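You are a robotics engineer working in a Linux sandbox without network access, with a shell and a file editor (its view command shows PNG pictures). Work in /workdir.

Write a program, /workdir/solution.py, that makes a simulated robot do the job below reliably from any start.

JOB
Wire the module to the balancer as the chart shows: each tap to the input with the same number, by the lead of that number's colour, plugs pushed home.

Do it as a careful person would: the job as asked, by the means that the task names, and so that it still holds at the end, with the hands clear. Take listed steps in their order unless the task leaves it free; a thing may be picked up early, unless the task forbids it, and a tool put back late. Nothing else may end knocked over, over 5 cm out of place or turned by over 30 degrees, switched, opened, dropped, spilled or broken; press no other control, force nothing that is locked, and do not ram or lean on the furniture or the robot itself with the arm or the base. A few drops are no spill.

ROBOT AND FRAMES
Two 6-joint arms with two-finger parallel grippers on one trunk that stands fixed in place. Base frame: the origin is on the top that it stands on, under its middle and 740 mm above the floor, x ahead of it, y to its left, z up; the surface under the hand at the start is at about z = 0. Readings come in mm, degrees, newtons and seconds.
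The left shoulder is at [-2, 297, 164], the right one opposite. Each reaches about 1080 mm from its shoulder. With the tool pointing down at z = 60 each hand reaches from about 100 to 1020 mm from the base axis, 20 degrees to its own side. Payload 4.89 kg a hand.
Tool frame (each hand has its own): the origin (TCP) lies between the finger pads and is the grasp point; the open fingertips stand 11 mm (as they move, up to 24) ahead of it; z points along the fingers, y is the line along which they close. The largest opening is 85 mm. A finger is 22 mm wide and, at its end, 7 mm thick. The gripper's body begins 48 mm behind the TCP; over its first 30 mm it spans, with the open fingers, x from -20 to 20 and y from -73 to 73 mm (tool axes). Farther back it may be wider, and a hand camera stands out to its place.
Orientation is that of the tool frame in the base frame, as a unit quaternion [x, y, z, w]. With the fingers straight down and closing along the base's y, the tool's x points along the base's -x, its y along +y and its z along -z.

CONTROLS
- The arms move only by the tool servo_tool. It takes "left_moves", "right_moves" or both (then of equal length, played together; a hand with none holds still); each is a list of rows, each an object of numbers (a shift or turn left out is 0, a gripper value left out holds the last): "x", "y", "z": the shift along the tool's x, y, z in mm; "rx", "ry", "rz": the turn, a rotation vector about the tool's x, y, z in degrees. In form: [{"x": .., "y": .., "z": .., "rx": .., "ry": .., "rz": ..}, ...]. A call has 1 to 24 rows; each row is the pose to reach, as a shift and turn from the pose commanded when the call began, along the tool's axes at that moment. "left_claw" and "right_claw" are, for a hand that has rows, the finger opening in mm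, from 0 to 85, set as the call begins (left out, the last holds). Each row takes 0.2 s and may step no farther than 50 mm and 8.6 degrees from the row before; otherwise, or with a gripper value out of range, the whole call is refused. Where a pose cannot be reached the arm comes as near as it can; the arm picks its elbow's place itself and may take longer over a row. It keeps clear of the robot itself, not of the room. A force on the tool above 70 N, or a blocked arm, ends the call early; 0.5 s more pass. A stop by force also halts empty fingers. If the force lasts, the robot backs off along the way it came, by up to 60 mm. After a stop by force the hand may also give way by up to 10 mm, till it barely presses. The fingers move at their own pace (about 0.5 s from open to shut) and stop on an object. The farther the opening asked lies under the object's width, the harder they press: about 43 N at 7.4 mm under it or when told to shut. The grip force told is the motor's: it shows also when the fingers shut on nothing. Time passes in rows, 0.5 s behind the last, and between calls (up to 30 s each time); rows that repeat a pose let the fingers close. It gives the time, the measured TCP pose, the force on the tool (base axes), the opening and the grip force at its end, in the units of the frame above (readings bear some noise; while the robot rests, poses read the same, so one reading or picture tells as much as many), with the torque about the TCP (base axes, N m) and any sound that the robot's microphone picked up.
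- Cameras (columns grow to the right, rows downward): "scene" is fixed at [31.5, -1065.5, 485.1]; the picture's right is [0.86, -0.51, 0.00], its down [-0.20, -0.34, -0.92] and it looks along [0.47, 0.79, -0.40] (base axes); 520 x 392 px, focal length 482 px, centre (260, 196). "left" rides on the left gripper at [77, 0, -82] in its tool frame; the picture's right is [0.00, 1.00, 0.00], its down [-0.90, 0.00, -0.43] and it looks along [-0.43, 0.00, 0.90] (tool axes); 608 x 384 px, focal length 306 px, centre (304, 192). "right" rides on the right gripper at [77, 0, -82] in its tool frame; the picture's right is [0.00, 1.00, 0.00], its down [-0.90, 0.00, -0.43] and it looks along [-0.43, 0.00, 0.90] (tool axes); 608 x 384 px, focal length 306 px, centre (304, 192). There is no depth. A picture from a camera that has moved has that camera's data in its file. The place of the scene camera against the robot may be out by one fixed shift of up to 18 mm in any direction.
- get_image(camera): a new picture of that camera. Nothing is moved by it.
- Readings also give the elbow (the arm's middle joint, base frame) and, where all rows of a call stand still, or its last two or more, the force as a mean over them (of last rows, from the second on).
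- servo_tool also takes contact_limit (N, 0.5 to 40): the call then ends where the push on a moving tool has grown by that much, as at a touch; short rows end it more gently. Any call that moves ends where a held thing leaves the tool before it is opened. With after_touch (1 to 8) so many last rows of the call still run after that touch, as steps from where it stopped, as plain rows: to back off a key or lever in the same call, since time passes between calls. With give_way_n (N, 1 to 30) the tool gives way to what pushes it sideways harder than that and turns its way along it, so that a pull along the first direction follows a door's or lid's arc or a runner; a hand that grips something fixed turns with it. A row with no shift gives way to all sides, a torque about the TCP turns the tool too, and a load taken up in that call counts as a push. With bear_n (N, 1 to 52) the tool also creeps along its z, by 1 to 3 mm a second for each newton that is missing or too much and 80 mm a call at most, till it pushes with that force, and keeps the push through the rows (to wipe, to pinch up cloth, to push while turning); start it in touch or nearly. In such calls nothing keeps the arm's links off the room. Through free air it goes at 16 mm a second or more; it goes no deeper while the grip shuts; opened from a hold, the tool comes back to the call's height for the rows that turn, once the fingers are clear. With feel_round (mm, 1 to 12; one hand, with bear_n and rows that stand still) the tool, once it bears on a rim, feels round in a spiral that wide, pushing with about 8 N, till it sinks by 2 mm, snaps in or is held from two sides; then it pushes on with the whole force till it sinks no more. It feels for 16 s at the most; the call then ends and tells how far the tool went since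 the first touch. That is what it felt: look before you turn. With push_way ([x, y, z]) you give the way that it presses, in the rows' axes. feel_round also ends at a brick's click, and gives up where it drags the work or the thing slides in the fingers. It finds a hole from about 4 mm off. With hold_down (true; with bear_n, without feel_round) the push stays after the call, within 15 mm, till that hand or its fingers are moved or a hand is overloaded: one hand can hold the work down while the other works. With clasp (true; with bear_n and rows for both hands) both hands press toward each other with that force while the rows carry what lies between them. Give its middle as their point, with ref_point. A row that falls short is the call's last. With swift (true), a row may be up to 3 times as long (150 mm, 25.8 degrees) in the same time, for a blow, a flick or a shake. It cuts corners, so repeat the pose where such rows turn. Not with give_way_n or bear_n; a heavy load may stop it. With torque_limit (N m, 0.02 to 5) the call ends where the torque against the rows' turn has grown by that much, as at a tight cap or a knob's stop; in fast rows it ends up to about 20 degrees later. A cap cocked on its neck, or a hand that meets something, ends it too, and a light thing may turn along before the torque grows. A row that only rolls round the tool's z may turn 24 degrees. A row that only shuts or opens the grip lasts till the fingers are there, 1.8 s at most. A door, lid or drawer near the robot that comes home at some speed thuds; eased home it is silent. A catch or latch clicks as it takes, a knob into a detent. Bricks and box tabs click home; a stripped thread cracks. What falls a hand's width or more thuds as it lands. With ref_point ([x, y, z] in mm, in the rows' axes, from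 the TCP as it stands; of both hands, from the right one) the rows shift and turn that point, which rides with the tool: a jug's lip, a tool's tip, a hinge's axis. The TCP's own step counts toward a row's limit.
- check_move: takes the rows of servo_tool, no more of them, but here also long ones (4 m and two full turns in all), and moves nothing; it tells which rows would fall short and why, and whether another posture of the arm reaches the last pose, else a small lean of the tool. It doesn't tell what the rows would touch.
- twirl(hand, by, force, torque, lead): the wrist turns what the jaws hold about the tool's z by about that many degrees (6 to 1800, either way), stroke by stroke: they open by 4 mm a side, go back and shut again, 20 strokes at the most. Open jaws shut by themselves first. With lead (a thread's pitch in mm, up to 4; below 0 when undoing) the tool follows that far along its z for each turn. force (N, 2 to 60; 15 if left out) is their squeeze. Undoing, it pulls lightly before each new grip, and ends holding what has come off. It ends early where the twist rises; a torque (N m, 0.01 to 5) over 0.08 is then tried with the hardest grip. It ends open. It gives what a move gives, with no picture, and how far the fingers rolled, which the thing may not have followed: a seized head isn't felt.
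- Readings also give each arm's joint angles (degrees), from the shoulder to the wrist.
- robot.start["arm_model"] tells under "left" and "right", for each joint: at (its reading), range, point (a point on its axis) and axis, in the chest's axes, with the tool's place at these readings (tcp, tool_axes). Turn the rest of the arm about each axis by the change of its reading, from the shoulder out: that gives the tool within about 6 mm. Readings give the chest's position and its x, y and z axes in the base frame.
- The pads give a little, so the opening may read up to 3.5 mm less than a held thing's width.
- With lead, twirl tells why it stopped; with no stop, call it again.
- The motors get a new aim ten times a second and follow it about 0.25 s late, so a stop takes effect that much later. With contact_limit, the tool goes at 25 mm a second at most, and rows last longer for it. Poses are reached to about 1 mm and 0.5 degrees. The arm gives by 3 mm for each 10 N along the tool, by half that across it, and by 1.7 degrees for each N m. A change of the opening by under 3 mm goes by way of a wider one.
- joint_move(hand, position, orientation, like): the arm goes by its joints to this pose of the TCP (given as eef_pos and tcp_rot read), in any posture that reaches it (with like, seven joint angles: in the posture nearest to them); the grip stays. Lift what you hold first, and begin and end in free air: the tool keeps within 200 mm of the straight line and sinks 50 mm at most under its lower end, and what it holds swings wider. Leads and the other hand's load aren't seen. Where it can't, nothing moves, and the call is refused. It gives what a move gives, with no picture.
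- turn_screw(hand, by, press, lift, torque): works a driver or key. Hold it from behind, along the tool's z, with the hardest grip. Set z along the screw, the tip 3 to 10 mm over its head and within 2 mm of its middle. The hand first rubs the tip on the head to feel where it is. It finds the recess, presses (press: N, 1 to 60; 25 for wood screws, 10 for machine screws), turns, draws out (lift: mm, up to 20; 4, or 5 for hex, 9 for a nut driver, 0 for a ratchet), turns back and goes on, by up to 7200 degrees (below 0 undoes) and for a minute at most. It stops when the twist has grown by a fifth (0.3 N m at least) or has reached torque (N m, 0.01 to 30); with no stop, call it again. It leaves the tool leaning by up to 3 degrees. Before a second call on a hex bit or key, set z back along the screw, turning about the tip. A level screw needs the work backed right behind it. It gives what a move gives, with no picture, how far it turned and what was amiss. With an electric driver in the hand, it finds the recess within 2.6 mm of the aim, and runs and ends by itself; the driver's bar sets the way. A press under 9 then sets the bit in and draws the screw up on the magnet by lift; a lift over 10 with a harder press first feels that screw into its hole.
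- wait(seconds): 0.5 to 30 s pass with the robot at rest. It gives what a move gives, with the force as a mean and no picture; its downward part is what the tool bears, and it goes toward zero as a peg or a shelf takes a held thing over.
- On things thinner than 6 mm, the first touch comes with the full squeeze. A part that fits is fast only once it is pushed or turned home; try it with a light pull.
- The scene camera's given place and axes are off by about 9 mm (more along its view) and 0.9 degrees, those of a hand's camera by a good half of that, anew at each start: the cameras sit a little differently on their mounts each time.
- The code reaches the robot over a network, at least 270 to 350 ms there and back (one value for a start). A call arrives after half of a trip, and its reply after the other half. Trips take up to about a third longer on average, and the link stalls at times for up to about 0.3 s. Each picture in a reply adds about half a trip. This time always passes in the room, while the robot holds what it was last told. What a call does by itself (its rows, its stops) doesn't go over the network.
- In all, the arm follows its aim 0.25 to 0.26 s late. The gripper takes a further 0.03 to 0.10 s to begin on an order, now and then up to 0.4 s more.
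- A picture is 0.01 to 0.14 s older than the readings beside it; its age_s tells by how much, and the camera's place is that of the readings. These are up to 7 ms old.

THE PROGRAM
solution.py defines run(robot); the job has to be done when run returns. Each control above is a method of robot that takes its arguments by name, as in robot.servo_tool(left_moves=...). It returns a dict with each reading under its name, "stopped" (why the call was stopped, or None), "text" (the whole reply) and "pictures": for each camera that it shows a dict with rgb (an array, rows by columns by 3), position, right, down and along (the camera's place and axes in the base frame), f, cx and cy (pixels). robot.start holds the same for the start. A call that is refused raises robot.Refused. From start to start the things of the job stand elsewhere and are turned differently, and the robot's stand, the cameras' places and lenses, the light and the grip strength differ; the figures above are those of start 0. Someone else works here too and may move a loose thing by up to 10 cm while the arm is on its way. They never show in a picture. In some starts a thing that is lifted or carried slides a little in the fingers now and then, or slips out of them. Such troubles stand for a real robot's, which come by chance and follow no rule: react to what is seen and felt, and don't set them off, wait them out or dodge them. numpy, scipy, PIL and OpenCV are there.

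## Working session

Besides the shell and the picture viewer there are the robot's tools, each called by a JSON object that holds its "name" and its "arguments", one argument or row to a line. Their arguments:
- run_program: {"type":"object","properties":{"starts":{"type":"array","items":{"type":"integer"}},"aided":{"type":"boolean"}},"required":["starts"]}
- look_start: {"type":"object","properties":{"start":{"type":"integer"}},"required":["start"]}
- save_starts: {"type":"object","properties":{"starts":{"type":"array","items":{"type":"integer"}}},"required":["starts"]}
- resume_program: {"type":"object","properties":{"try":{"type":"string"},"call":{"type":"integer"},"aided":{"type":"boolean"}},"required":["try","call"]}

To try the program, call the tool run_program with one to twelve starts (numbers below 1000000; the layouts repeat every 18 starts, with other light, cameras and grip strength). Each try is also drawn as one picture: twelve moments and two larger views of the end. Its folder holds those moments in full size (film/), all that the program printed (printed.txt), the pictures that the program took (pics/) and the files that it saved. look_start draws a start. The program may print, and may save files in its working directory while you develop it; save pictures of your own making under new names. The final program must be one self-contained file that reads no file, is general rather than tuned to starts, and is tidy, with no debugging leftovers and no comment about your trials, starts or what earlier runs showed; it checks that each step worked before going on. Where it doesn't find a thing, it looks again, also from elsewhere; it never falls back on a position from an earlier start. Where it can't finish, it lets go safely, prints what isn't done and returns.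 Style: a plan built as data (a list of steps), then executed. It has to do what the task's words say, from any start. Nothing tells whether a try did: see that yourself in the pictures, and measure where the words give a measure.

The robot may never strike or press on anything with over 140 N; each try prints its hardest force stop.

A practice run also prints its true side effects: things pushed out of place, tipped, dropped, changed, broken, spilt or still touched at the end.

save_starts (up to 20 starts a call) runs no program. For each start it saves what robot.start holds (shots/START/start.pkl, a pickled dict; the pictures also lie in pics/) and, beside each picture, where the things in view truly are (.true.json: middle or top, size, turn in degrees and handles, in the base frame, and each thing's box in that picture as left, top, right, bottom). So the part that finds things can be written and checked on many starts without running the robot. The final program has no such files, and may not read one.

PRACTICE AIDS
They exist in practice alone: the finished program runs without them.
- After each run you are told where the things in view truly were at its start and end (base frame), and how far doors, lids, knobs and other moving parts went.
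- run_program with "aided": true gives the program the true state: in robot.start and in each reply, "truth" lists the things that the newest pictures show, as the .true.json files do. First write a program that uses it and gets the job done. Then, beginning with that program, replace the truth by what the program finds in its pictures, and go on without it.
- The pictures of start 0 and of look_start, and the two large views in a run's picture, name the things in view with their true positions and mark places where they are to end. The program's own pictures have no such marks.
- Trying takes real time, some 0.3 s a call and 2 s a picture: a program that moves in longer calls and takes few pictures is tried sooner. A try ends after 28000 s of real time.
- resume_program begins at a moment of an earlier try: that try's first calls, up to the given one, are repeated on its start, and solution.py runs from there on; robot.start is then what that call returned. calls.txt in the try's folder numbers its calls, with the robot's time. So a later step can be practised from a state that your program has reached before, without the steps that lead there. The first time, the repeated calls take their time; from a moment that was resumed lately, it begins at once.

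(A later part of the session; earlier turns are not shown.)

{"name": "run_program", "arguments": {
  "starts": [1,19,3,21,9,27,20]
}}

```text
start 1: the program ran to its end; ended at 143 s after 100 calls; force stops 4, the hardest at 93 N; side effects: none; picture: runs/019_start1/film.png
truly, at the start (base frame, mm): black lead middle [288.0, 301.0, 16.0]; black plug middle [430.0, 251.0, 31.0], turned 90.0 degrees; black plug middle [164.0, 235.0, 7.0], turned 8.0 degrees; brown lead middle [287.0, 331.0, 15.0]; brown plug middle [430.0, 293.0, 31.0], turned 90.0 degrees; red lead middle [269.0, 188.0, 10.0]; red plug middle [356.0, 199.0, 7.0], turned 41.0 degrees; red plug middle [151.0, 150.0, 7.0], turned -149.0 degrees; orange lead middle [298.0, 238.0, 12.0]; orange plug middle [430.0, 209.0, 31.0], turned 90.0 degrees; orange plug middle [185.0, 183.0, 31.0], turned 57.0 degrees; yellow lead middle [377.0, -319.0, 19.0]; yellow plug middle [501.0, -306.0, 7.0], turned 117.0 degrees; yellow plug middle [210.0, -309.0, 31.0], turned 90.0 degrees; green lead middle [318.0, -304.0, 11.0]; green plug middle [397.0, -316.0, 12.0], turned -63.0 degrees
truly, at the end (base frame, mm): black lead middle [288.0, 301.0, 16.0]; black plug middle [430.0, 251.0, 31.0], turned 90.0 degrees; black plug middle [164.0, 235.0, 7.0], turned 8.0 degrees; brown lead middle [287.0, 331.0, 15.0]; brown plug middle [430.0, 293.0, 31.0], turned 90.0 degrees; brown plug middle [150.0, 283.0, 8.0], turned 55.0 degrees; red lead middle [269.0, 188.0, 10.0]; red plug middle [356.0, 199.0, 7.0], turned 41.0 degrees; red plug middle [151.0, 150.0, 7.0], turned -149.0 degrees; orange lead middle [298.0, 238.0, 12.0]; orange plug middle [430.0, 209.0, 31.0], turned 90.0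 degrees; orange plug middle [185.0, 183.0, 31.0], turned 57.0 degrees; yellow lead middle [383.0, -344.0, 27.0]; yellow plug middle [521.0, -335.0, 8.0], turned 98.0 degrees; yellow plug middle [210.0, -309.0, 31.0], turned 75.0 degrees; green lead middle [322.0, -313.0, 15.0]

start 19: the program ran to its end; ended at 157 s after 84 calls; force stops 4, the hardest at 92 N; side effects: none; picture: runs/019_start19/film.png
truly, at the start (base frame, mm): black lead middle [288.0, 301.0, 16.0]; black plug middle [430.0, 251.0, 31.0], turned 90.0 degrees; brown lead middle [287.0, 331.0, 15.0]; brown plug middle [430.0, 293.0, 31.0], turned 90.0 degrees; red lead middle [269.0, 188.0, 10.0]; red plug middle [356.0, 199.0, 7.0], turned 41.0 degrees; orange lead middle [298.0, 238.0, 12.0]; orange plug middle [430.0, 209.0, 31.0], turned 90.0 degrees; yellow lead middle [377.0, -319.0, 19.0]; yellow plug middle [501.0, -306.0, 7.0], turned 117.0 degrees; yellow plug middle [210.0, -309.0, 31.0], turned 90.0 degrees; green lead middle [318.0, -304.0, 11.0]; green plug middle [397.0, -316.0, 12.0], turned -63.0 degrees; green plug middle [293.0, -188.0, 7.0], turned 81.0 degrees; blue lead middle [335.0, -439.0, 7.0]; blue plug middle [477.0, -441.0, 11.0], turned 114.0 degrees
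truly, at the end (base frame, mm): black lead middle [288.0, 301.0, 16.0]; black plug middle [430.0, 251.0, 31.0], turned 90.0 degrees; black plug middle [164.0, 235.0, 7.0], turned 8.0 degrees; brown lead middle [287.0, 331.0, 15.0]; brown plug middle [430.0, 293.0, 31.0], turned 90.0 degrees; brown plug middle [150.0, 283.0, 8.0], turned 55.0 degrees; red lead middle [269.0, 188.0, 10.0]; red plug middle [356.0, 199.0, 7.0], turned 41.0 degrees; red plug middle [151.0, 150.0, 7.0], turned -149.0 degrees; orange lead middle [298.0, 238.0, 12.0]; orange plug middle [430.0, 209.0, 31.0], turned 90.0 degrees; orange plug middle [185.0, 183.0, 31.0], turned 57.0 degrees; yellow lead middle [377.0, -319.0, 19.0]; yellow plug middle [501.0, -306.0, 7.0], turned 117.0 degrees; yellow plug middle [210.0, -309.0, 31.0], turned 88.0 degrees; green lead middle [535.0, -263.0, 24.0]

start 3: the program ran to its end; ended at 121 s after 85 calls; force stops 0; side effects: tap lead white a is still touched; picture: runs/019_start3/film.png
truly, at the start (base frame, mm): black lead middle [446.0, 332.0, 22.0]; black plug middle [564.0, 306.0, 7.0], turned -160.0 degrees; black plug middle [260.0, 301.0, 31.0], turned 90.0 degrees; brown lead middle [403.0, 402.0, 8.0]; brown plug middle [485.0, 419.0, 8.0], turned 7.0 degrees; red lead middle [424.0, 182.0, 4.0]; red plug middle [487.0, 171.0, 10.0], turned -26.0 degrees; red plug middle [343.0, 79.0, 7.0], turned 68.0 degrees; orange lead middle [401.0, 321.0, 15.0]; orange plug middle [545.0, 285.0, 7.0], turned -176.0 degrees; orange plug middle [260.0, 259.0, 31.0], turned 89.0 degrees; yellow lead middle [406.0, -256.0, 21.0]; yellow plug middle [531.0, -272.0, 7.0], turned -167.0 degrees; yellow plug middle [223.0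, -257.0, 14.0], turned -60.0 degrees; green lead middle [377.0, -213.0, 21.0]; green plug middle [541.0, -188.0, 8.0], turned -133.0 degrees
truly, at the end (base frame, mm): black lead middle [446.0, 332.0, 22.0]; black plug middle [564.0, 306.0, 7.0], turned -160.0 degrees; brown lead middle [403.0, 402.0, 8.0]; brown plug middle [485.0, 419.0, 8.0], turned 7.0 degrees; red lead middle [424.0, 182.0, 4.0]; red plug middle [487.0, 171.0, 10.0], turned -26.0 degrees; red plug middle [343.0, 79.0, 7.0], turned 68.0 degrees; orange lead middle [401.0, 321.0, 15.0]; orange plug middle [545.0, 285.0, 7.0], turned -176.0 degrees; orange plug middle [260.0, 259.0, 31.0], turned 89.0 degrees; yellow lead middle [406.0, -258.0, 22.0]; yellow plug middle [530.0, -272.0, 7.0], turned 171.0 degrees; yellow plug middle [223.0, -257.0, 14.0], turned -64.0 degrees; green lead middle [377.0, -213.0, 21.0]; green plug middle [541.0, -188.0, 8.0], turned -133.0 degrees; green plug middle [248.0, -154.0, 8.0], turned -3.0 degrees

start 21: the program ran to its end; ended at 190 s after 91 calls; force stops 4, the hardest at 86 N; side effects: none; picture: runs/019_start21/film.png
truly, at the start (base frame, mm): black lead middle [446.0, 332.0, 22.0]; black plug middle [564.0, 306.0, 7.0], turned -160.0 degrees; black plug middle [260.0, 301.0, 31.0], turned 90.0 degrees; brown lead middle [403.0, 402.0, 8.0]; brown plug middle [485.0, 419.0, 8.0], turned 7.0 degrees; brown plug middle [260.0, 343.0, 31.0], turned 90.0 degrees; red lead middle [424.0, 182.0, 4.0]; red plug middle [487.0, 171.0, 10.0], turned -26.0 degrees; red plug middle [343.0, 79.0, 7.0], turned 68.0 degrees; orange lead middle [401.0, 321.0, 15.0]; orange plug middle [545.0, 285.0, 7.0], turned -176.0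 degrees; orange plug middle [260.0, 259.0, 31.0], turned 89.0 degrees; yellow lead middle [406.0, -256.0, 21.0]; yellow plug middle [531.0, -272.0, 7.0], turned -167.0 degrees; yellow plug middle [223.0, -257.0, 14.0], turned -60.0 degrees; green lead middle [377.0, -213.0, 21.0]
truly, at the end (base frame, mm): black lead middle [446.0, 332.0, 22.0]; black plug middle [564.0, 306.0, 7.0], turned -160.0 degrees; black plug middle [260.0, 301.0, 31.0], turned 90.0 degrees; brown lead middle [403.0, 402.0, 8.0]; brown plug middle [485.0, 419.0, 8.0], turned 7.0 degrees; brown plug middle [260.0, 343.0, 31.0], turned 90.0 degrees; red lead middle [424.0, 182.0, 4.0]; red plug middle [343.0, 79.0, 7.0], turned 68.0 degrees; orange lead middle [401.0, 321.0, 15.0]; orange plug middle [545.0, 285.0, 7.0], turned -176.0 degrees; orange plug middle [260.0, 259.0, 31.0], turned 89.0 degrees; yellow lead middle [406.0, -256.0, 21.0]; yellow plug middle [531.0, -272.0, 7.0], turned -167.0 degrees; yellow plug middle [223.0, -257.0, 14.0], turned -58.0 degrees; green lead middle [378.0, -214.0, 21.0]; green plug middle [545.0, -197.0, 8.0], turned -137.0 degrees

start 9: the program ran to its end; ended at 137 s after 101 calls; force stops 2, the hardest at 87 N; side effects: tap lead blue a is still touched; picture: runs/019_start9/film.png
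truly, at the start (base frame, mm): black lead middle [336.0, 245.0, 16.0]; black plug middle [480.0, 201.0, 31.0], turned 90.0 degrees; black plug middle [191.0, 181.0, 8.0], turned 30.0 degrees; brown lead middle [247.0, 227.0, 16.0]; brown plug middle [363.0, 125.0, 10.0], turned 128.0 degrees; brown plug middle [116.0, 279.0, 7.0], turned -80.0 degrees; red lead middle [359.0, 116.0, 24.0]; red plug middle [523.0, 122.0, 8.0], turned 126.0 degrees; orange lead middle [370.0, 218.0, 12.0]; orange plug middle [480.0, 159.0, 31.0], turned 90.0 degrees; orange plug middle [260.0, 159.0, 31.0], turned 90.0 degrees; yellow lead middle [370.0, -418.0, 12.0]; yellow plug middle [480.0, -359.0, 31.0], turned 90.0 degrees; yellow plug middle [260.0, -359.0, 31.0], turned 90.0 degrees; green lead middle [416.0, -284.0, 18.0]; green plug middle [568.0, -338.0, 7.0], turned 108.0 degrees
truly, at the end (base frame, mm): black lead middle [336.0, 245.0, 16.0]; black plug middle [480.0, 201.0, 31.0], turned 90.0 degrees; black plug middle [191.0, 181.0, 8.0], turned 30.0 degrees; brown lead middle [247.0, 227.0, 16.0]; brown plug middle [363.0, 125.0, 10.0], turned 128.0 degrees; red lead middle [359.0, 116.0, 24.0]; red plug middle [523.0, 122.0, 8.0], turned 126.0 degrees; orange lead middle [370.0, 218.0, 12.0]; orange plug middle [480.0, 159.0, 31.0], turned 90.0 degrees; orange plug middle [260.0, 159.0, 31.0], turned 90.0 degrees; yellow lead middle [370.0, -418.0, 12.0]; yellow plug middle [480.0, -359.0, 31.0], turned 92.0 degrees; yellow plug middle [259.0, -359.0, 31.0], turned 93.0 degrees; green lead middle [416.0, -284.0, 18.0]; green plug middle [568.0, -338.0, 7.0], turned 108.0 degrees; green plug middle [316.0, -262.0, 7.0], turned -39.0 degrees

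start 27: the program ran to its end; ended at 144 s after 85 calls; force stops 4, the hardest at 92 N; side effects: none; picture: runs/019_start27/film.png
truly, at the start (base frame, mm): black lead middle [336.0, 245.0, 16.0]; black plug middle [480.0, 201.0, 31.0], turned 90.0 degrees; brown lead middle [247.0, 227.0, 16.0]; brown plug middle [363.0, 125.0, 10.0], turned 128.0 degrees; red lead middle [359.0, 116.0, 24.0]; red plug middle [523.0, 122.0, 8.0], turned 126.0 degrees; orange lead middle [370.0, 218.0, 12.0]; orange plug middle [480.0, 159.0, 31.0], turned 90.0 degrees; orange plug middle [260.0, 159.0, 31.0], turned 90.0 degrees; yellow lead middle [370.0, -418.0, 12.0]; yellow plug middle [480.0, -359.0, 31.0], turned 90.0 degrees; yellow plug middle [260.0, -359.0, 31.0], turned 90.0 degrees; green lead middle [416.0, -284.0, 18.0]; green plug middle [568.0, -338.0, 7.0], turned 108.0 degrees; green plug middle [316.0, -262.0, 7.0], turned -39.0 degrees; blue lead middle [407.0, -490.0, 15.0]
truly, at the end (base frame, mm): black lead middle [336.0, 245.0, 16.0]; black plug middle [480.0, 201.0, 31.0], turned 90.0 degrees; black plug middle [191.0, 181.0, 8.0], turned 30.0 degrees; brown lead middle [247.0, 227.0, 16.0]; brown plug middle [363.0, 125.0, 10.0], turned 128.0 degrees; red lead middle [359.0, 116.0, 24.0]; red plug middle [523.0, 122.0, 8.0], turned 126.0 degrees; orange lead middle [370.0, 218.0, 12.0]; orange plug middle [480.0, 159.0, 31.0], turned 90.0 degrees; orange plug middle [260.0, 159.0, 31.0], turned 90.0 degrees; yellow lead middle [370.0, -418.0, 12.0]; yellow plug middle [480.0, -359.0, 31.0], turned 90.0 degrees; yellow plug middle [260.0, -359.0, 31.0], turned 90.0 degrees; green lead middle [416.0, -284.0, 18.0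]; green plug middle [568.0, -338.0, 7.0], turned 108.0 degrees; green plug middle [316.0, -262.0, 7.0], turned -39.0 degrees

start 20: the program crashed; ended at 148 s after 82 calls; force stops 5, the hardest at 106 N; side effects: tap lead yellow is still touched; picture: runs/019_start20/film.png
truly, at the start (base frame, mm): black lead middle [402.0, 141.0, 15.0]; black plug middle [530.0, 90.0, 7.0], turned 61.0 degrees; black plug middle [236.0, 93.0, 31.0], turned 129.0 degrees; brown lead middle [255.0, 162.0, 5.0]; brown plug middle [373.0, 85.0, 10.0], turned 92.0 degrees; red lead middle [407.0, 64.0, 13.0]; red plug middle [538.0, -7.0, 8.0], turned 161.0 degrees; red plug middle [303.0, 39.0, 7.0], turned 160.0 degrees; orange lead middle [314.0, 104.0, 19.0]; orange plug middle [480.0, 59.0, 31.0], turned 90.0 degrees; orange plug middle [215.0, 50.0, 12.0], turned -87.0 degrees; yellow lead middle [413.0, -466.0, 24.0]; yellow plug middle [543.0, -459.0, 7.0], turned 5.0 degrees; yellow plug middle [229.0, -480.0, 11.0], turned -5.0 degrees; green lead middle [275.0, -349.0, 42.0]; green plug middle [326.0, -285.0, 8.0], turned -173.0 degrees
truly, at the end (base frame, mm): black lead middle [402.0, 141.0, 15.0]; black plug middle [530.0, 90.0, 7.0], turned 61.0 degrees; black plug middle [236.0, 93.0, 31.0], turned 129.0 degrees; brown lead middle [255.0, 162.0, 5.0]; brown plug middle [373.0, 85.0, 10.0], turned 92.0 degrees; red lead middle [407.0, 64.0, 13.0]; red plug middle [538.0, -7.0, 8.0], turned 161.0 degrees; red plug middle [303.0, 39.0, 7.0], turned 160.0 degrees; orange lead middle [314.0, 104.0, 19.0]; orange plug middle [480.0, 59.0, 31.0], turned 90.0 degrees; orange plug middle [215.0, 50.0, 12.0], turned -87.0 degrees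; yellow lead middle [322.0, -457.0, 166.0]; yellow plug middle [359.0, -465.0, 244.0], turned 177.0 degrees; yellow plug middle [230.0, -480.0, 12.0], turned 65.0 degrees; green lead middle [275.0, -349.0, 42.0]; green plug middle [326.0, -285.0, 8.0], turned -173.0 degrees
Traceback (most recent call last):
  File "solution.py", line 2179, in run
    job.retire()
    ~~~~~~~~~~^^
  File "solution.py", line 1963, in retire
    self.rig.travel(hand, PARKING[hand][0], 85)
    ~~~~~~~~~~~~~~~^^^^^^^^^^^^^^^^^^^^^^^^^^^^
  File "solution.py", line 2069, in travel
    try: return _travel(self, hand, goal, claw)
                ~~~~~~~^^^^^^^^^^^^^^^^^^^^^^^^
  File "solution.py", line 515, in travel
    if self.go(hand, goal, patience, claw):
       ~~~~~~~^^^^^^^^^^^^^^^^^^^^^^^^^^^^
  File "solution.py", line 499, in go
    raise Trouble(f"the {hand} hand was stopped on its way")
<run_path>.Trouble: the right hand was stopped on its way
```

```bash
cd /workdir; for s in 1 19 3 21 9 27 20; do echo "== $s"; grep -E "WAY|pull|FREE|then|GONE|TROUBLE|grasp" runs/019_start$s/log.txt | sed 's/^[0-9]*#[0-9]* //; s/  */ /g' | cut -c1-290;  grep fit runs/019_start$s/log.txt | tail -1 | cut -c1-110; done
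```

```text
== 1
WAY ('body',) [ 395.3 -323.7 15.2] boot [ 403.8 -317. 13.8] [ 1. -0. 0.3] v 14
grasp body right -13.85 y [0.2 1. 0. ] z [ 0. 0. -1.] True width 13.0 [-1. -6.6 -0.4]
pull [0. 0. 1.] 9 3 peak [ 0.3 -7.9 -4.9] moved [-0.5 -1.8 0.3] w 13.0 v 18
pull [ 0. -1. 0.1] 3 5 10 15 19 24 32 37 42 47 51 57 61 67 peak [ 7.4 66.3 -1. ] moved [ -0.3 -23.1 5.9] w 13.2 v 19
pull dither 62/-0 62/1 66/0 62/1 61/1 65/2 64/2 63/1 69/2 63/1 60/1 66/2 64/2 66/2 67/1 61/1 58/1 66/3 64/2 67/2 68/1 61/0 62/2 61/2 w 13.2 v 20
pull stroke 8 from 61.36 stopped stopped in row 2 (right hand): the force on the tool passed its limit at 83 N (the readings are from after the stop); the commanded pose is now the measured one [-2.4 26.6 3.7] w 13.2 [ 382.8 -331.4 40. ]
pull stroke 16 from 26.96 stopped stopped in row 4 (right hand): the force on the tool passed its limit at 93 N (the readings are from after the stop); the commanded pose is now the measured one [ 1.4 27.9 2.7] w 13.2 [ 380.8 -335.4 40.6]
pull stroke 26 from 28.07 stopped stopped in row 3 (right hand): the force on the tool passed its limit at 78 N (the readings are from after the stop); the commanded pose is now the measured one [ 2.7 27.4 0.2] w 13.7 [ 379.6 -338.8 41.5]
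pull v 21
136#98   fit green [22, 23, 24] [ 397.  -333.7   30.1] q 0.8 lead 0.05 pin z -0.89 boot z -0.3
== 19
WAY free plug [ 302.2 -187.7 6. ]
grasp right 2.1 -1.0 37.37
pull taut 348.06 [0.6 0. 0.8] v 19
pull [0.6 0. 0.8] 9 15 20 25 30 39 42 46 52 56 60 66 peak [-41.5 0.8 -51.1] moved [11.1 0.2 6.6] w 2.1 v 20
pull stroke 8 from 65.83 stopped stopped in row 2 (right hand): the force on the tool passed its limit at 76 N (the readings are from after the stop); the commanded pose is now the measured one [-13.1 0.8 -16. ] w 2.1 [ 614.7 -325.8 294.2]
pull stroke 16 from 20.69 stopped stopped in row 4 (right hand): the force on the tool passed its limit at 87 N (the readings are from after the stop); the commanded pose is now the measured one [-15.1 0.2 -17.2] w 2.1 [ 622.2 -324.6 291.1]
pull stroke 24 from 22.89 stopped stopped in row 3 (right hand): the force on the tool passed its limit at 92 N (the readings are from after the stop); the commanded pose is now the measured one [-10.9 0.1 -13.4] w 2.1 [ 630.6 -324.6 290.4]
pull stroke 32 from 17.27 stopped stopped in row 3 (right hand): the force on the tool passed its limit at 84 N (the readings are from after the stop); the commanded pose is now the measured one [-3.4 0.4 -4. ] w 2.1 [ 644.5 -324.6 293.8]
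pull v 21
148#81   fit green [22, 23, 24] [ 393.  -327.4   17.2] q 0.9 lead 0.05 pin z -0.49 boot z 0.21
== 3
WAY ('body',) [ 449.3 -327.7 9.6] boot [ 446.2 -320.9 17.6] [-0.4 -0.1 0.9] v 14
grasp body right -9.9 y [ 0.1 -1. -0.1] z [-0. 0.1 -1. ] True width 50.3 [-1.6 -1.9 0.3]
pull [0. 0. 1.] 5 9 peak [-1.3 -2.8 -8.5] moved [-0.9 0.3 3.7] w 50.3 v 20
pull [ 0. -1. 0.1] 11 7 10 15 21 22 26 29 35 39 41 46 50 54 56 34 peak [-12.8 54.1 2.1] moved [ -4.3 -26.5 19.9] w 23.5 v 21
pull dither 38/-2 40/1 34/5 20/17 27/19 36/21 w 9.8 v 22
57#39   fit white [14, 15, 16, 17, 18] [ 449.3 -327.7    9.6] q 0.87 lead 0.02 pin z 0.13 boot z 0.93
== 21
WAY free plug [ 142.5 -220.6 6.3]
grasp left 2.4 1.0 35.14
pull taut 349.24 [0.6 0.3 0.8] v 19
pull [0.6 0.3 0.8] 8 14 18 21 26 31 36 39 44 48 53 57 60 peak [-32.6 -20.5 -46.2] moved [9.7 3.7 6.5] w 2.4 v 20
pull stroke 8 from 60.15 stopped stopped in row 3 (left hand): the force on the tool passed its limit at 78 N (the readings are from after the stop); the commanded pose is now the measured one [-10.3 -6.3 -15.7] w 2.4 [ 641.5 -221. 290.5]
pull stroke 16 from 19.81 stopped stopped in row 4 (left hand): the force on the tool passed its limit at 86 N (the readings are from after the stop); the commanded pose is now the measured one [-3.2 -2.3 -6.5] w 2.2 [ 649.6 -219.8 294.6]
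pull stroke 24 from 7.6 stopped stopped in row 3 (left hand): the force on the tool passed its limit at 72 N (the readings are from after the stop); the commanded pose is now the measured one [-5.7 -2.1 -6.6] w 2.2 [ 654.9 -219.4 297.3]
pull stroke 32 from 8.97 stopped stopped in row 3 (left hand): the force on the tool passed its limit at 80 N (the readings are from after the stop); the commanded pose is now the measured one [-5.6 -3.2 -6.9] w 1.6 [ 661.5 -220.2 299.9]
pull v 21
182#88   fit white [22, 23, 24, 25, 26] [ 449.6 -328.3    8.8] q 0.91 lead 0.01 pin z 0.08 boot z 0.37
== 9
WAY ('body',) [ 509.5 -426.2 11.5] boot [ 511.7 -434.8 18. ] [ 0.3 -0.1 1. ] v 14
grasp body right -8.16 y [-0. 1. 0.1] z [-0. 0.1 -1. ] True width 50.1 [ 5.2 -0.4 1.2]
pull [0. 0. 1.] 4 5 peak [ 2.2 0. -4.5] moved [-0.1 -0.4 2.5] w 50.1 v 20
pull [0. 1. 0.1] 8 12 15 16 20 23 24 11 peak [ 4.8 -23.6 -1. ] moved [-0.7 17.5 5.1] w 36.4 v 21
pull dither 18/1 25/3 31/5 34/7 37/8 41/10 46/11 53/14 57/15 32/8 35/10 40/11 45/13 50/14 55/15 58/18 58/20 31/11 35/12 42/15 46/16 50/18 54/19 58/21 w 34.8 v 22
pull stroke 8 from 57.81 stopped stopped in row 3 (right hand): the held thing left the tool; the commanded pose is now the measured one [ -0.6 -37.1 -5.5] w 35.5 [ 517.2 -404.5 43.1]
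pull stroke 16 from 37.51 stopped stopped in row 3 (right hand): the force on the tool passed its limit at 77 N (the readings are from after the stop); the commanded pose is now the measured one [ -0.4 -37.6 -2.7] w 35.5 [ 517.5 -402.3 42.2]
pull stroke 26 from 37.7 stopped stopped in row 3 (right hand): the force on the tool passed its limit at 87 N (the readings are from after the stop); the commanded pose is now the measured one [ 0.8 -39.9 -2.5] w 35.5 [ 517.6 -400.5 42. ]
pull v 23
57#39   fit blue [14, 15, 16, 17, 18] [ 509.5 -426.2   11.5] q 0.95 lead 0.02 pin z -0.09 boot z 0.96
== 27
WAY free plug [ 260.3 -443.6 39.6]
grasp right 2.3 1.0 49.29
pull taut 310.45 [0.6 0. 0.8] v 19
pull [0.6 0. 0.8] 11 14 19 26 31 36 39 45 51 55 56 61 peak [-42.7 -1.2 -43.2] moved [11.1 1.1 7.7] w 2.1 v 20
pull stroke 8 from 60.75 stopped stopped in row 3 (right hand): the force on the tool passed its limit at 74 N (the readings are from after the stop); the commanded pose is now the measured one [-10.1 -0.9 -10. ] w 2.1 [ 709.3 -424.3 265.3]
pull stroke 16 from 14.24 stopped stopped in row 4 (right hand): the force on the tool passed its limit at 78 N (the readings are from after the stop); the commanded pose is now the measured one [-8.4 0.1 -8.3] w 2.1 [ 719.1 -425.3 268.1]
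pull stroke 24 from 11.81 stopped stopped in row 3 (right hand): the force on the tool passed its limit at 82 N (the readings are from after the stop); the commanded pose is now the measured one [-0.4 -0.4 0.6] w 1.7 [ 733.3 -426.9 274.7]
pull stroke 32 from 0.82 stopped stopped in row 3 (right hand): the force on the tool passed its limit at 92 N (the readings are from after the stop); the commanded pose is now the measured one [-0.5 -0.1 1. ] w 0.2 [ 750.5 -426.9 285.3]
pull v 21
138#83   fit blue [22, 23, 24, 25, 26] [ 509.4 -425.2   13.2] q 0.79 lead 0.06 pin z 0.47 boot z 0.03
== 20
WAY free plug [ 542. -467.6 5.8]
grasp right 2.6 1.0 17.91
pull taut 293.79 [0.8 0.4 0.5] v 19
pull [0.7 0.4 0.5] 11 16 22 26 34 38 43 50 55 61 peak [-43.9 -31. -28.2] moved [10.2 5.9 3.9] w 2.6 v 20
pull stroke 8 from 60.69 stopped stopped in row 2 (right hand): the force on the tool passed its limit at 84 N (the readings are from after the stop); the commanded pose is now the measured one [-15.7 -11.3 -10.8] w 2.6 [ 449.9 -342.3 169.7]
pull stroke 16 from 22.15 stopped stopped in row 3 (right hand): the force on the tool passed its limit at 89 N (the readings are from after the stop); the commanded pose is now the measured one [-17. -12.3 -10.5] w 2.6 [ 453. -340.2 167.9]
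pull stroke 24 from 23.46 stopped stopped in row 3 (right hand): the force on the tool passed its limit at 102 N (the readings are from after the stop); the commanded pose is now the measured one [-17.1 -12.5 -10.8] w 2.6 [ 456.3 -338.3 165.2]
pull stroke 32 from 23.78 stopped stopped in row 3 (right hand): the force on the tool passed its limit at 106 N (the readings are from after the stop); the commanded pose is now the measured one [-19.1 -13.2 -10.7] w 2.6 [ 459.2 -336.5 162.4]
pull v 21
140#80   fit yellow [22, 23, 24, 25, 26] [ 228.4 -469.7   13.2] q 0.8 lead 0.01 pin z -0.17 boot z 0.22
```

```bash
cd /workdir && ls && wc -l src/*.py && nproc && free -g
```

```text
ba0.py
ba1.py
build.py
calib0.pkl
cur
cv.py
cw.py
dv.py
e1.py
e2.py
e3.py
e4.py
e5.py
ed.py
exp_base.py
fake.py
fits.pkl
hooks.py
hv.py
kin0.py
layouts.pkl
lg.py
lib.py
mont.py
pics
rect.py
runs
shots
solution.py
src
src_v1
src_v2
start0
t1.py
t10.py
t11.py
t12.py
t13.py
t2.py
t20.py
t21.py
t22.py
t23.py
t24.py
t3.py
t4.py
t4b.py
t5.py
t6.py
t7.py
t8.py
t9.py
v
vs.py
   267 src/p1_body.py
   260 src/p2_rig.py
   174 src/p3_view.py
   107 src/p4_paint.py
   301 src/p5_bench.py
   176 src/p6_plug.py
   147 src/p7_grasp.py
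   308 src/p8_hands.py
   252 src/p9_job.py
  1992 total
2
               total        used        free      shared  buff/cache   available
Mem:               3           0           3           0           0           3
Swap:              0           0           0
```

```bash
cd /workdir && cat src/p9_job.py
```

```text
# ---------------------------------------------------------------- the job

ORDER = (4, 3, 2, 1, 5, 6, 7, 8)
ROUNDS = 4
Step = namedtuple("Step", "title action arguments tries")
Find = namedtuple("Find", "point socket anchor")


class Lead:
    """One lead: its sockets, its colour, and what has been tried on it."""

    def __init__(self, number, colour):
        self.sockets, self.colour = [Socket(box, number) for box in SOCKET_TOP], colour
        self.side = 1 if number < 4 else -1
        self.failures, self.places, self.stuck, self.hints = [], [], None, []

    def setbacks(self, point):
        """The tool poses that have failed on the plug at this point."""
        return [tool for place, tool in self.failures if distance(place, point) < 25]


class Job:
    def __init__(self, robot):
        self.rig = Rig(robot)
        self.bench = Bench(self.rig)
        self.handler = Handler(self.rig, self.bench)
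        self.leads, self.views, self.checked = [], [], False

    def find_boxes(self):
        if not self.bench.tables:
            self.bench.find_boxes()

    def read_chart(self):
        if not self.bench.tables:
            raise Trouble("the boxes have not been found")
        if not self.leads:
            self.leads = [Lead(number, colour) for number, colour in enumerate(self.bench.read_chart())]

    def open_sockets(self, lead):
        return [socket for socket in lead.sockets if socket not in self.bench.plugged]

    def place(self, socket):
        return self.bench.seated(socket)[:3, 3]

    def loose(self, point):
        return all(distance(point, self.place(socket)) > 18 for socket in self.bench.plugged)

    def standing(self, point, slack):
        """Whether a plug with its middle here stands in a hole or a socket."""
        holes = np.vstack([self.bench.holes()] + [self.bench.sockets(box) for box in SOCKET_TOP])
        return np.linalg.norm(holes + UP * BODY[2] - point, axis=1).min() < slack

    def surveys(self, lead):
        """Sets of pictures in which the lead's plugs may show: first its side of the bench, then farther afield."""
        bench, (x, y) = self.bench, self.bench.rows["balancer"][:2]
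        for side, eyes in ((lead.side, [(70, 260, 0), (260, 260, 8)]), (lead.side, [(90, 60, 0), (250, 60, 5), (-20, 100, -12)]),
                           (lead.side, [(-10, 330, -15), (130, 470, 0), (300, 420, 15)]), (-lead.side, [(70, 260, 0), (260, 260, 8)])):
            poses = [looking(np.array([x + ahead, y + side * aside, 390]), lean) for ahead, aside, lean in eyes]
            for hand in HANDS[::side]:
                self.rig.park(OTHER[hand], poses)
                self.views = bench.try_looks(hand, poses)
                if self.views:
                    yield self.views
                    break

    def candidates(self, lead, views):
        """Places where a loose plug of this lead seems to be, the one to take first at the front."""
        bench, sockets = self.bench, self.open_sockets(lead)
        points = lead.hints + bench.standing_spots(views, lead.colour)
        points += [spot for spot, _ in bench.spots(views, lead.colour)
                   if self.loose(spot) and all(distance(spot, point) > 35 for point in points)]
        if len(sockets) == 1:
            anchor = self.place(next(socket for socket in lead.sockets if socket not in sockets))
            return [Find(point, sockets[0], anchor) for point in points if distance(point, anchor) < LEASH + 70][:4]
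        options = []
        for rank, point in enumerate(points[:4]):
            other = points[0 if rank else min(1, len(points) - 1)]
            anchor = other if other is not point and self.standing(other, 14) else None
            cramped = min(thing.gap(point) for thing in bench.things()[:2]) < 60
            cost = 400 * len(lead.setbacks(point)) + 1000 * (rank > 1) - 150 * self.standing(point, 14) - 200 * cramped
            cost -= 300 * (rank < len(lead.hints))
            pulls = [max(distance(other, self.place(socket)) - 270, 0) * (1 if anchor is None else 5)
                     + 0.3 * abs(point[0] - self.place(socket)[0]) - 1000 * (distance(point, self.place(socket)) < 14)
                     for socket in sockets]
            options.append((cost + min(pulls), Find(point, sockets[np.argmin(pulls)], anchor)))
        return [find for _, find in sorted(options, key=lambda option: option[0])]

    def study(self, lead, point):
        """Look closely at a place.  Gives the pose of the lead's plug there and the pictures, or None."""
        bench, views, standing = self.bench, [], self.standing(point, 1)
        for count in range(1, 6):
            views.append(bench.close_look(point, views))
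            if count > 1 and not standing:
                spots = [spot for spot, _ in bench.spots(views, lead.colour, 2)
                         if distance(spot[:2], point[:2]) < 60 and self.loose(spot)]
                if not spots and count > 2:
                    return None
                point = spots[0] if spots else point
            if count > 2:
                holes = np.vstack([bench.holes()] + [self.place(socket) - UP * BODY[2] for socket in self.open_sockets(lead)])
                fit = fit_plug(views, lead.colour, point, bench.things(), holes)
                quality = fit.quality + 0.28 * (self.standing(fit.T[:3, 3], 4) and fit.T[2, 2] < -0.95)
                if quality < 0.4 or not self.loose(fit.T[:3, 3]):
                    return None
                if quality > 0.5 and (fit.lead > 0.025 or count == 5):
                    return fit.T, views
        return None

    def finds(self, lead):
        """Places worth a close look, survey after survey; a plug that is known to be stuck comes last."""
        seen, stuck = [], []
        for count, views in enumerate(self.surveys(lead)):
            if count == 0 and not self.bench.follow_module(views):
                self.bench.find_module_again()
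            for find in self.candidates(lead, views):
                if all(distance(find.point, point) > 20 for point in seen):
                    seen.append(find.point)
                    if lead.stuck is not None and distance(find.point, lead.stuck) < 40:
                        stuck.append(find)
                    else:
                        yield find
        yield from stuck

    def locate(self, lead):
        """Find a loose plug of the lead.  Gives its pose, the close pictures of it, and what was found from afar."""
        for find in self.finds(lead):
            with contextlib.suppress(Trouble):
                found = self.study(lead, find.point)
                if found is not None:
                    return *found, find
        self.call_for_tow(lead, np.mean([self.place(socket) for socket in lead.sockets], axis=0) * [1, 1, 0])
        raise Trouble("no loose plug of it was found")

    def call_for_tow(self, lead, point):
        """Have the lead's other plug taken next, out of its socket if need be, to drag this one into the open."""
        lead.stuck = point
        for socket in lead.sockets:
            if self.bench.plugged.pop(socket, None):
                lead.hints = [self.place(socket)]

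    def choose(self, lead, T, views, find):
        """The best grasp, and whether the plug can go to the socket from it without being laid down."""
        handler, setbacks, best = self.handler, lead.setbacks(T[:3, 3]), (-np.inf, None, False)
        in_reach = find.anchor is None or distance(find.anchor, self.place(find.socket) + UP * 70) < LEASH
        takers = {hand: handler.receiving_grips(OTHER[hand], find.socket) for hand in HANDS}
        for reach in (60, 120):
            for grasp in rank_grasps(self.rig, T, *clutter(views, T, lead.colour, reach), reach > 60):
                if grasp.merit <= best[0]:
                    break
                way = handler.seating(grasp.hand, inverse(grasp.T) @ T, find.socket) if grasp.kind == "top" else None
                passable = grasp.kind == "pin" and handler.fitting(takers[grasp.hand], grasp.hand, grasp.T, T, 2)
                direct = in_reach and bool(way or passable)
                cost = (way[1] if way else 0) + (3 * len(setbacks) if direct else 9 * (grasp.kind in PINCHED))
                cost += 3 * sum(distance(grasp.T[:3, 3], tool[:3, 3]) < 10 and angle_between(grasp.T, tool) < 20 for tool in setbacks)
                best = max(best, (grasp.merit - cost, grasp, direct), key=lambda option: option[0])
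            if best[0] > -9:
                break
        return best[1:]

    def connect(self, lead):
        """Take a loose plug of the lead and seat it or, if it lies badly, lay it down in a better place."""
        handler = self.handler
        T, views, find = self.locate(lead)
        point, lead.hints, self.checked = T[:3, 3], [], False
        grasp, direct = self.choose(lead, T, views, find)
        if grasp is None or len(lead.setbacks(point)) % 4 == 3:
            lead.failures.append((point, T))
            self.call_for_tow(lead, point)
            raise Trouble("its plug cannot be taken where it lies")
        towing = lead.stuck is not None and distance(lead.stuck, point) > 40 and len(self.open_sockets(lead)) == 2
        try:
            handler.take(grasp, T, lead.colour, None if towing else find.anchor)
            if towing:
                handler.tow(lead.stuck, lead.side)
            lead.stuck = None
            if not direct:
                return self.lay_down(lead, point)
            if grasp.kind == "pin":
                handler.hand_over(find.socket)
            handler.insert(find.socket)
            self.bench.plugged[find.socket] = lead.colour
        except Trouble:
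            lead.failures.append((point, grasp.T))
            if handler.hand is not None and handler.holds():
                with contextlib.suppress(Trouble):
                    self.lay_down(lead, point)
            raise

    def lay_down(self, lead, origin):
        handler = self.handler
        load = self.rig.loads[handler.hand]
        for place in self.bench.free_places(self.views, lead.colour, origin, load, handler.hand, lead.places + [origin]):
            with contextlib.suppress(NoWay):
                handler.put_down(place, origin if load.anchor is None else load.anchor)
                lead.places.append(place)
                lead.hints = [place + UP * 4]
                return
        raise Trouble("there is no place to lay the plug down")

    def wire(self, number):
        if not self.leads:
            raise Trouble("the chart has not been read")
        lead = self.leads[number - 1]
        for _ in range(6):
            if self.open_sockets(lead):
                self.connect(lead)
        if self.open_sockets(lead):
            raise Trouble("its plug does not come to lie well")

    def check(self):
        """Press on every seated plug; one that is not there any more counts as loose again."""
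        if self.bench.plugged and not self.checked:
            self.bench.find_module_again()
            missing = [socket for socket in sorted(self.bench.plugged) if not self.handler.press(socket)]
            for socket in missing:
                del self.bench.plugged[socket]
            self.checked = True

    def retire(self):
        for hand in HANDS:
            self.rig.travel(hand, PARKING[hand][0], 85)

    def undone(self):
        if not self.leads:
            return ["all of the wiring"]
        return [f"{lead.colour} lead to the {socket.box}" for lead in self.leads for socket in self.open_sockets(lead)]

    def execute(self, step):
        for _ in range(step.tries):
            try:
                return step.action(self, *step.arguments)
            except Trouble as trouble:
                print(f"{step.title}: {trouble}")
                if self.handler.hand is not None:
                    with contextlib.suppress(Trouble):
                        self.handler.give_up()


def run(robot):
    plan = [Step("find the boxes", Job.find_boxes, (), 2), Step("read the chart", Job.read_chart, (), 2)]
    plan += [Step(f"wire lead {number}", Job.wire, (number,), 7) for number in ORDER]
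    plan += [Step("press every plug home", Job.check, (), 2), Step("clear the hands", Job.retire, (), 3)]
    job = Job(robot)
    for _ in range(ROUNDS):
        for step in plan:
            job.execute(step)
        if not job.undone():
            print("All eight leads are wired.")
            return
    print("Not done:", ", ".join(job.undone()))
```

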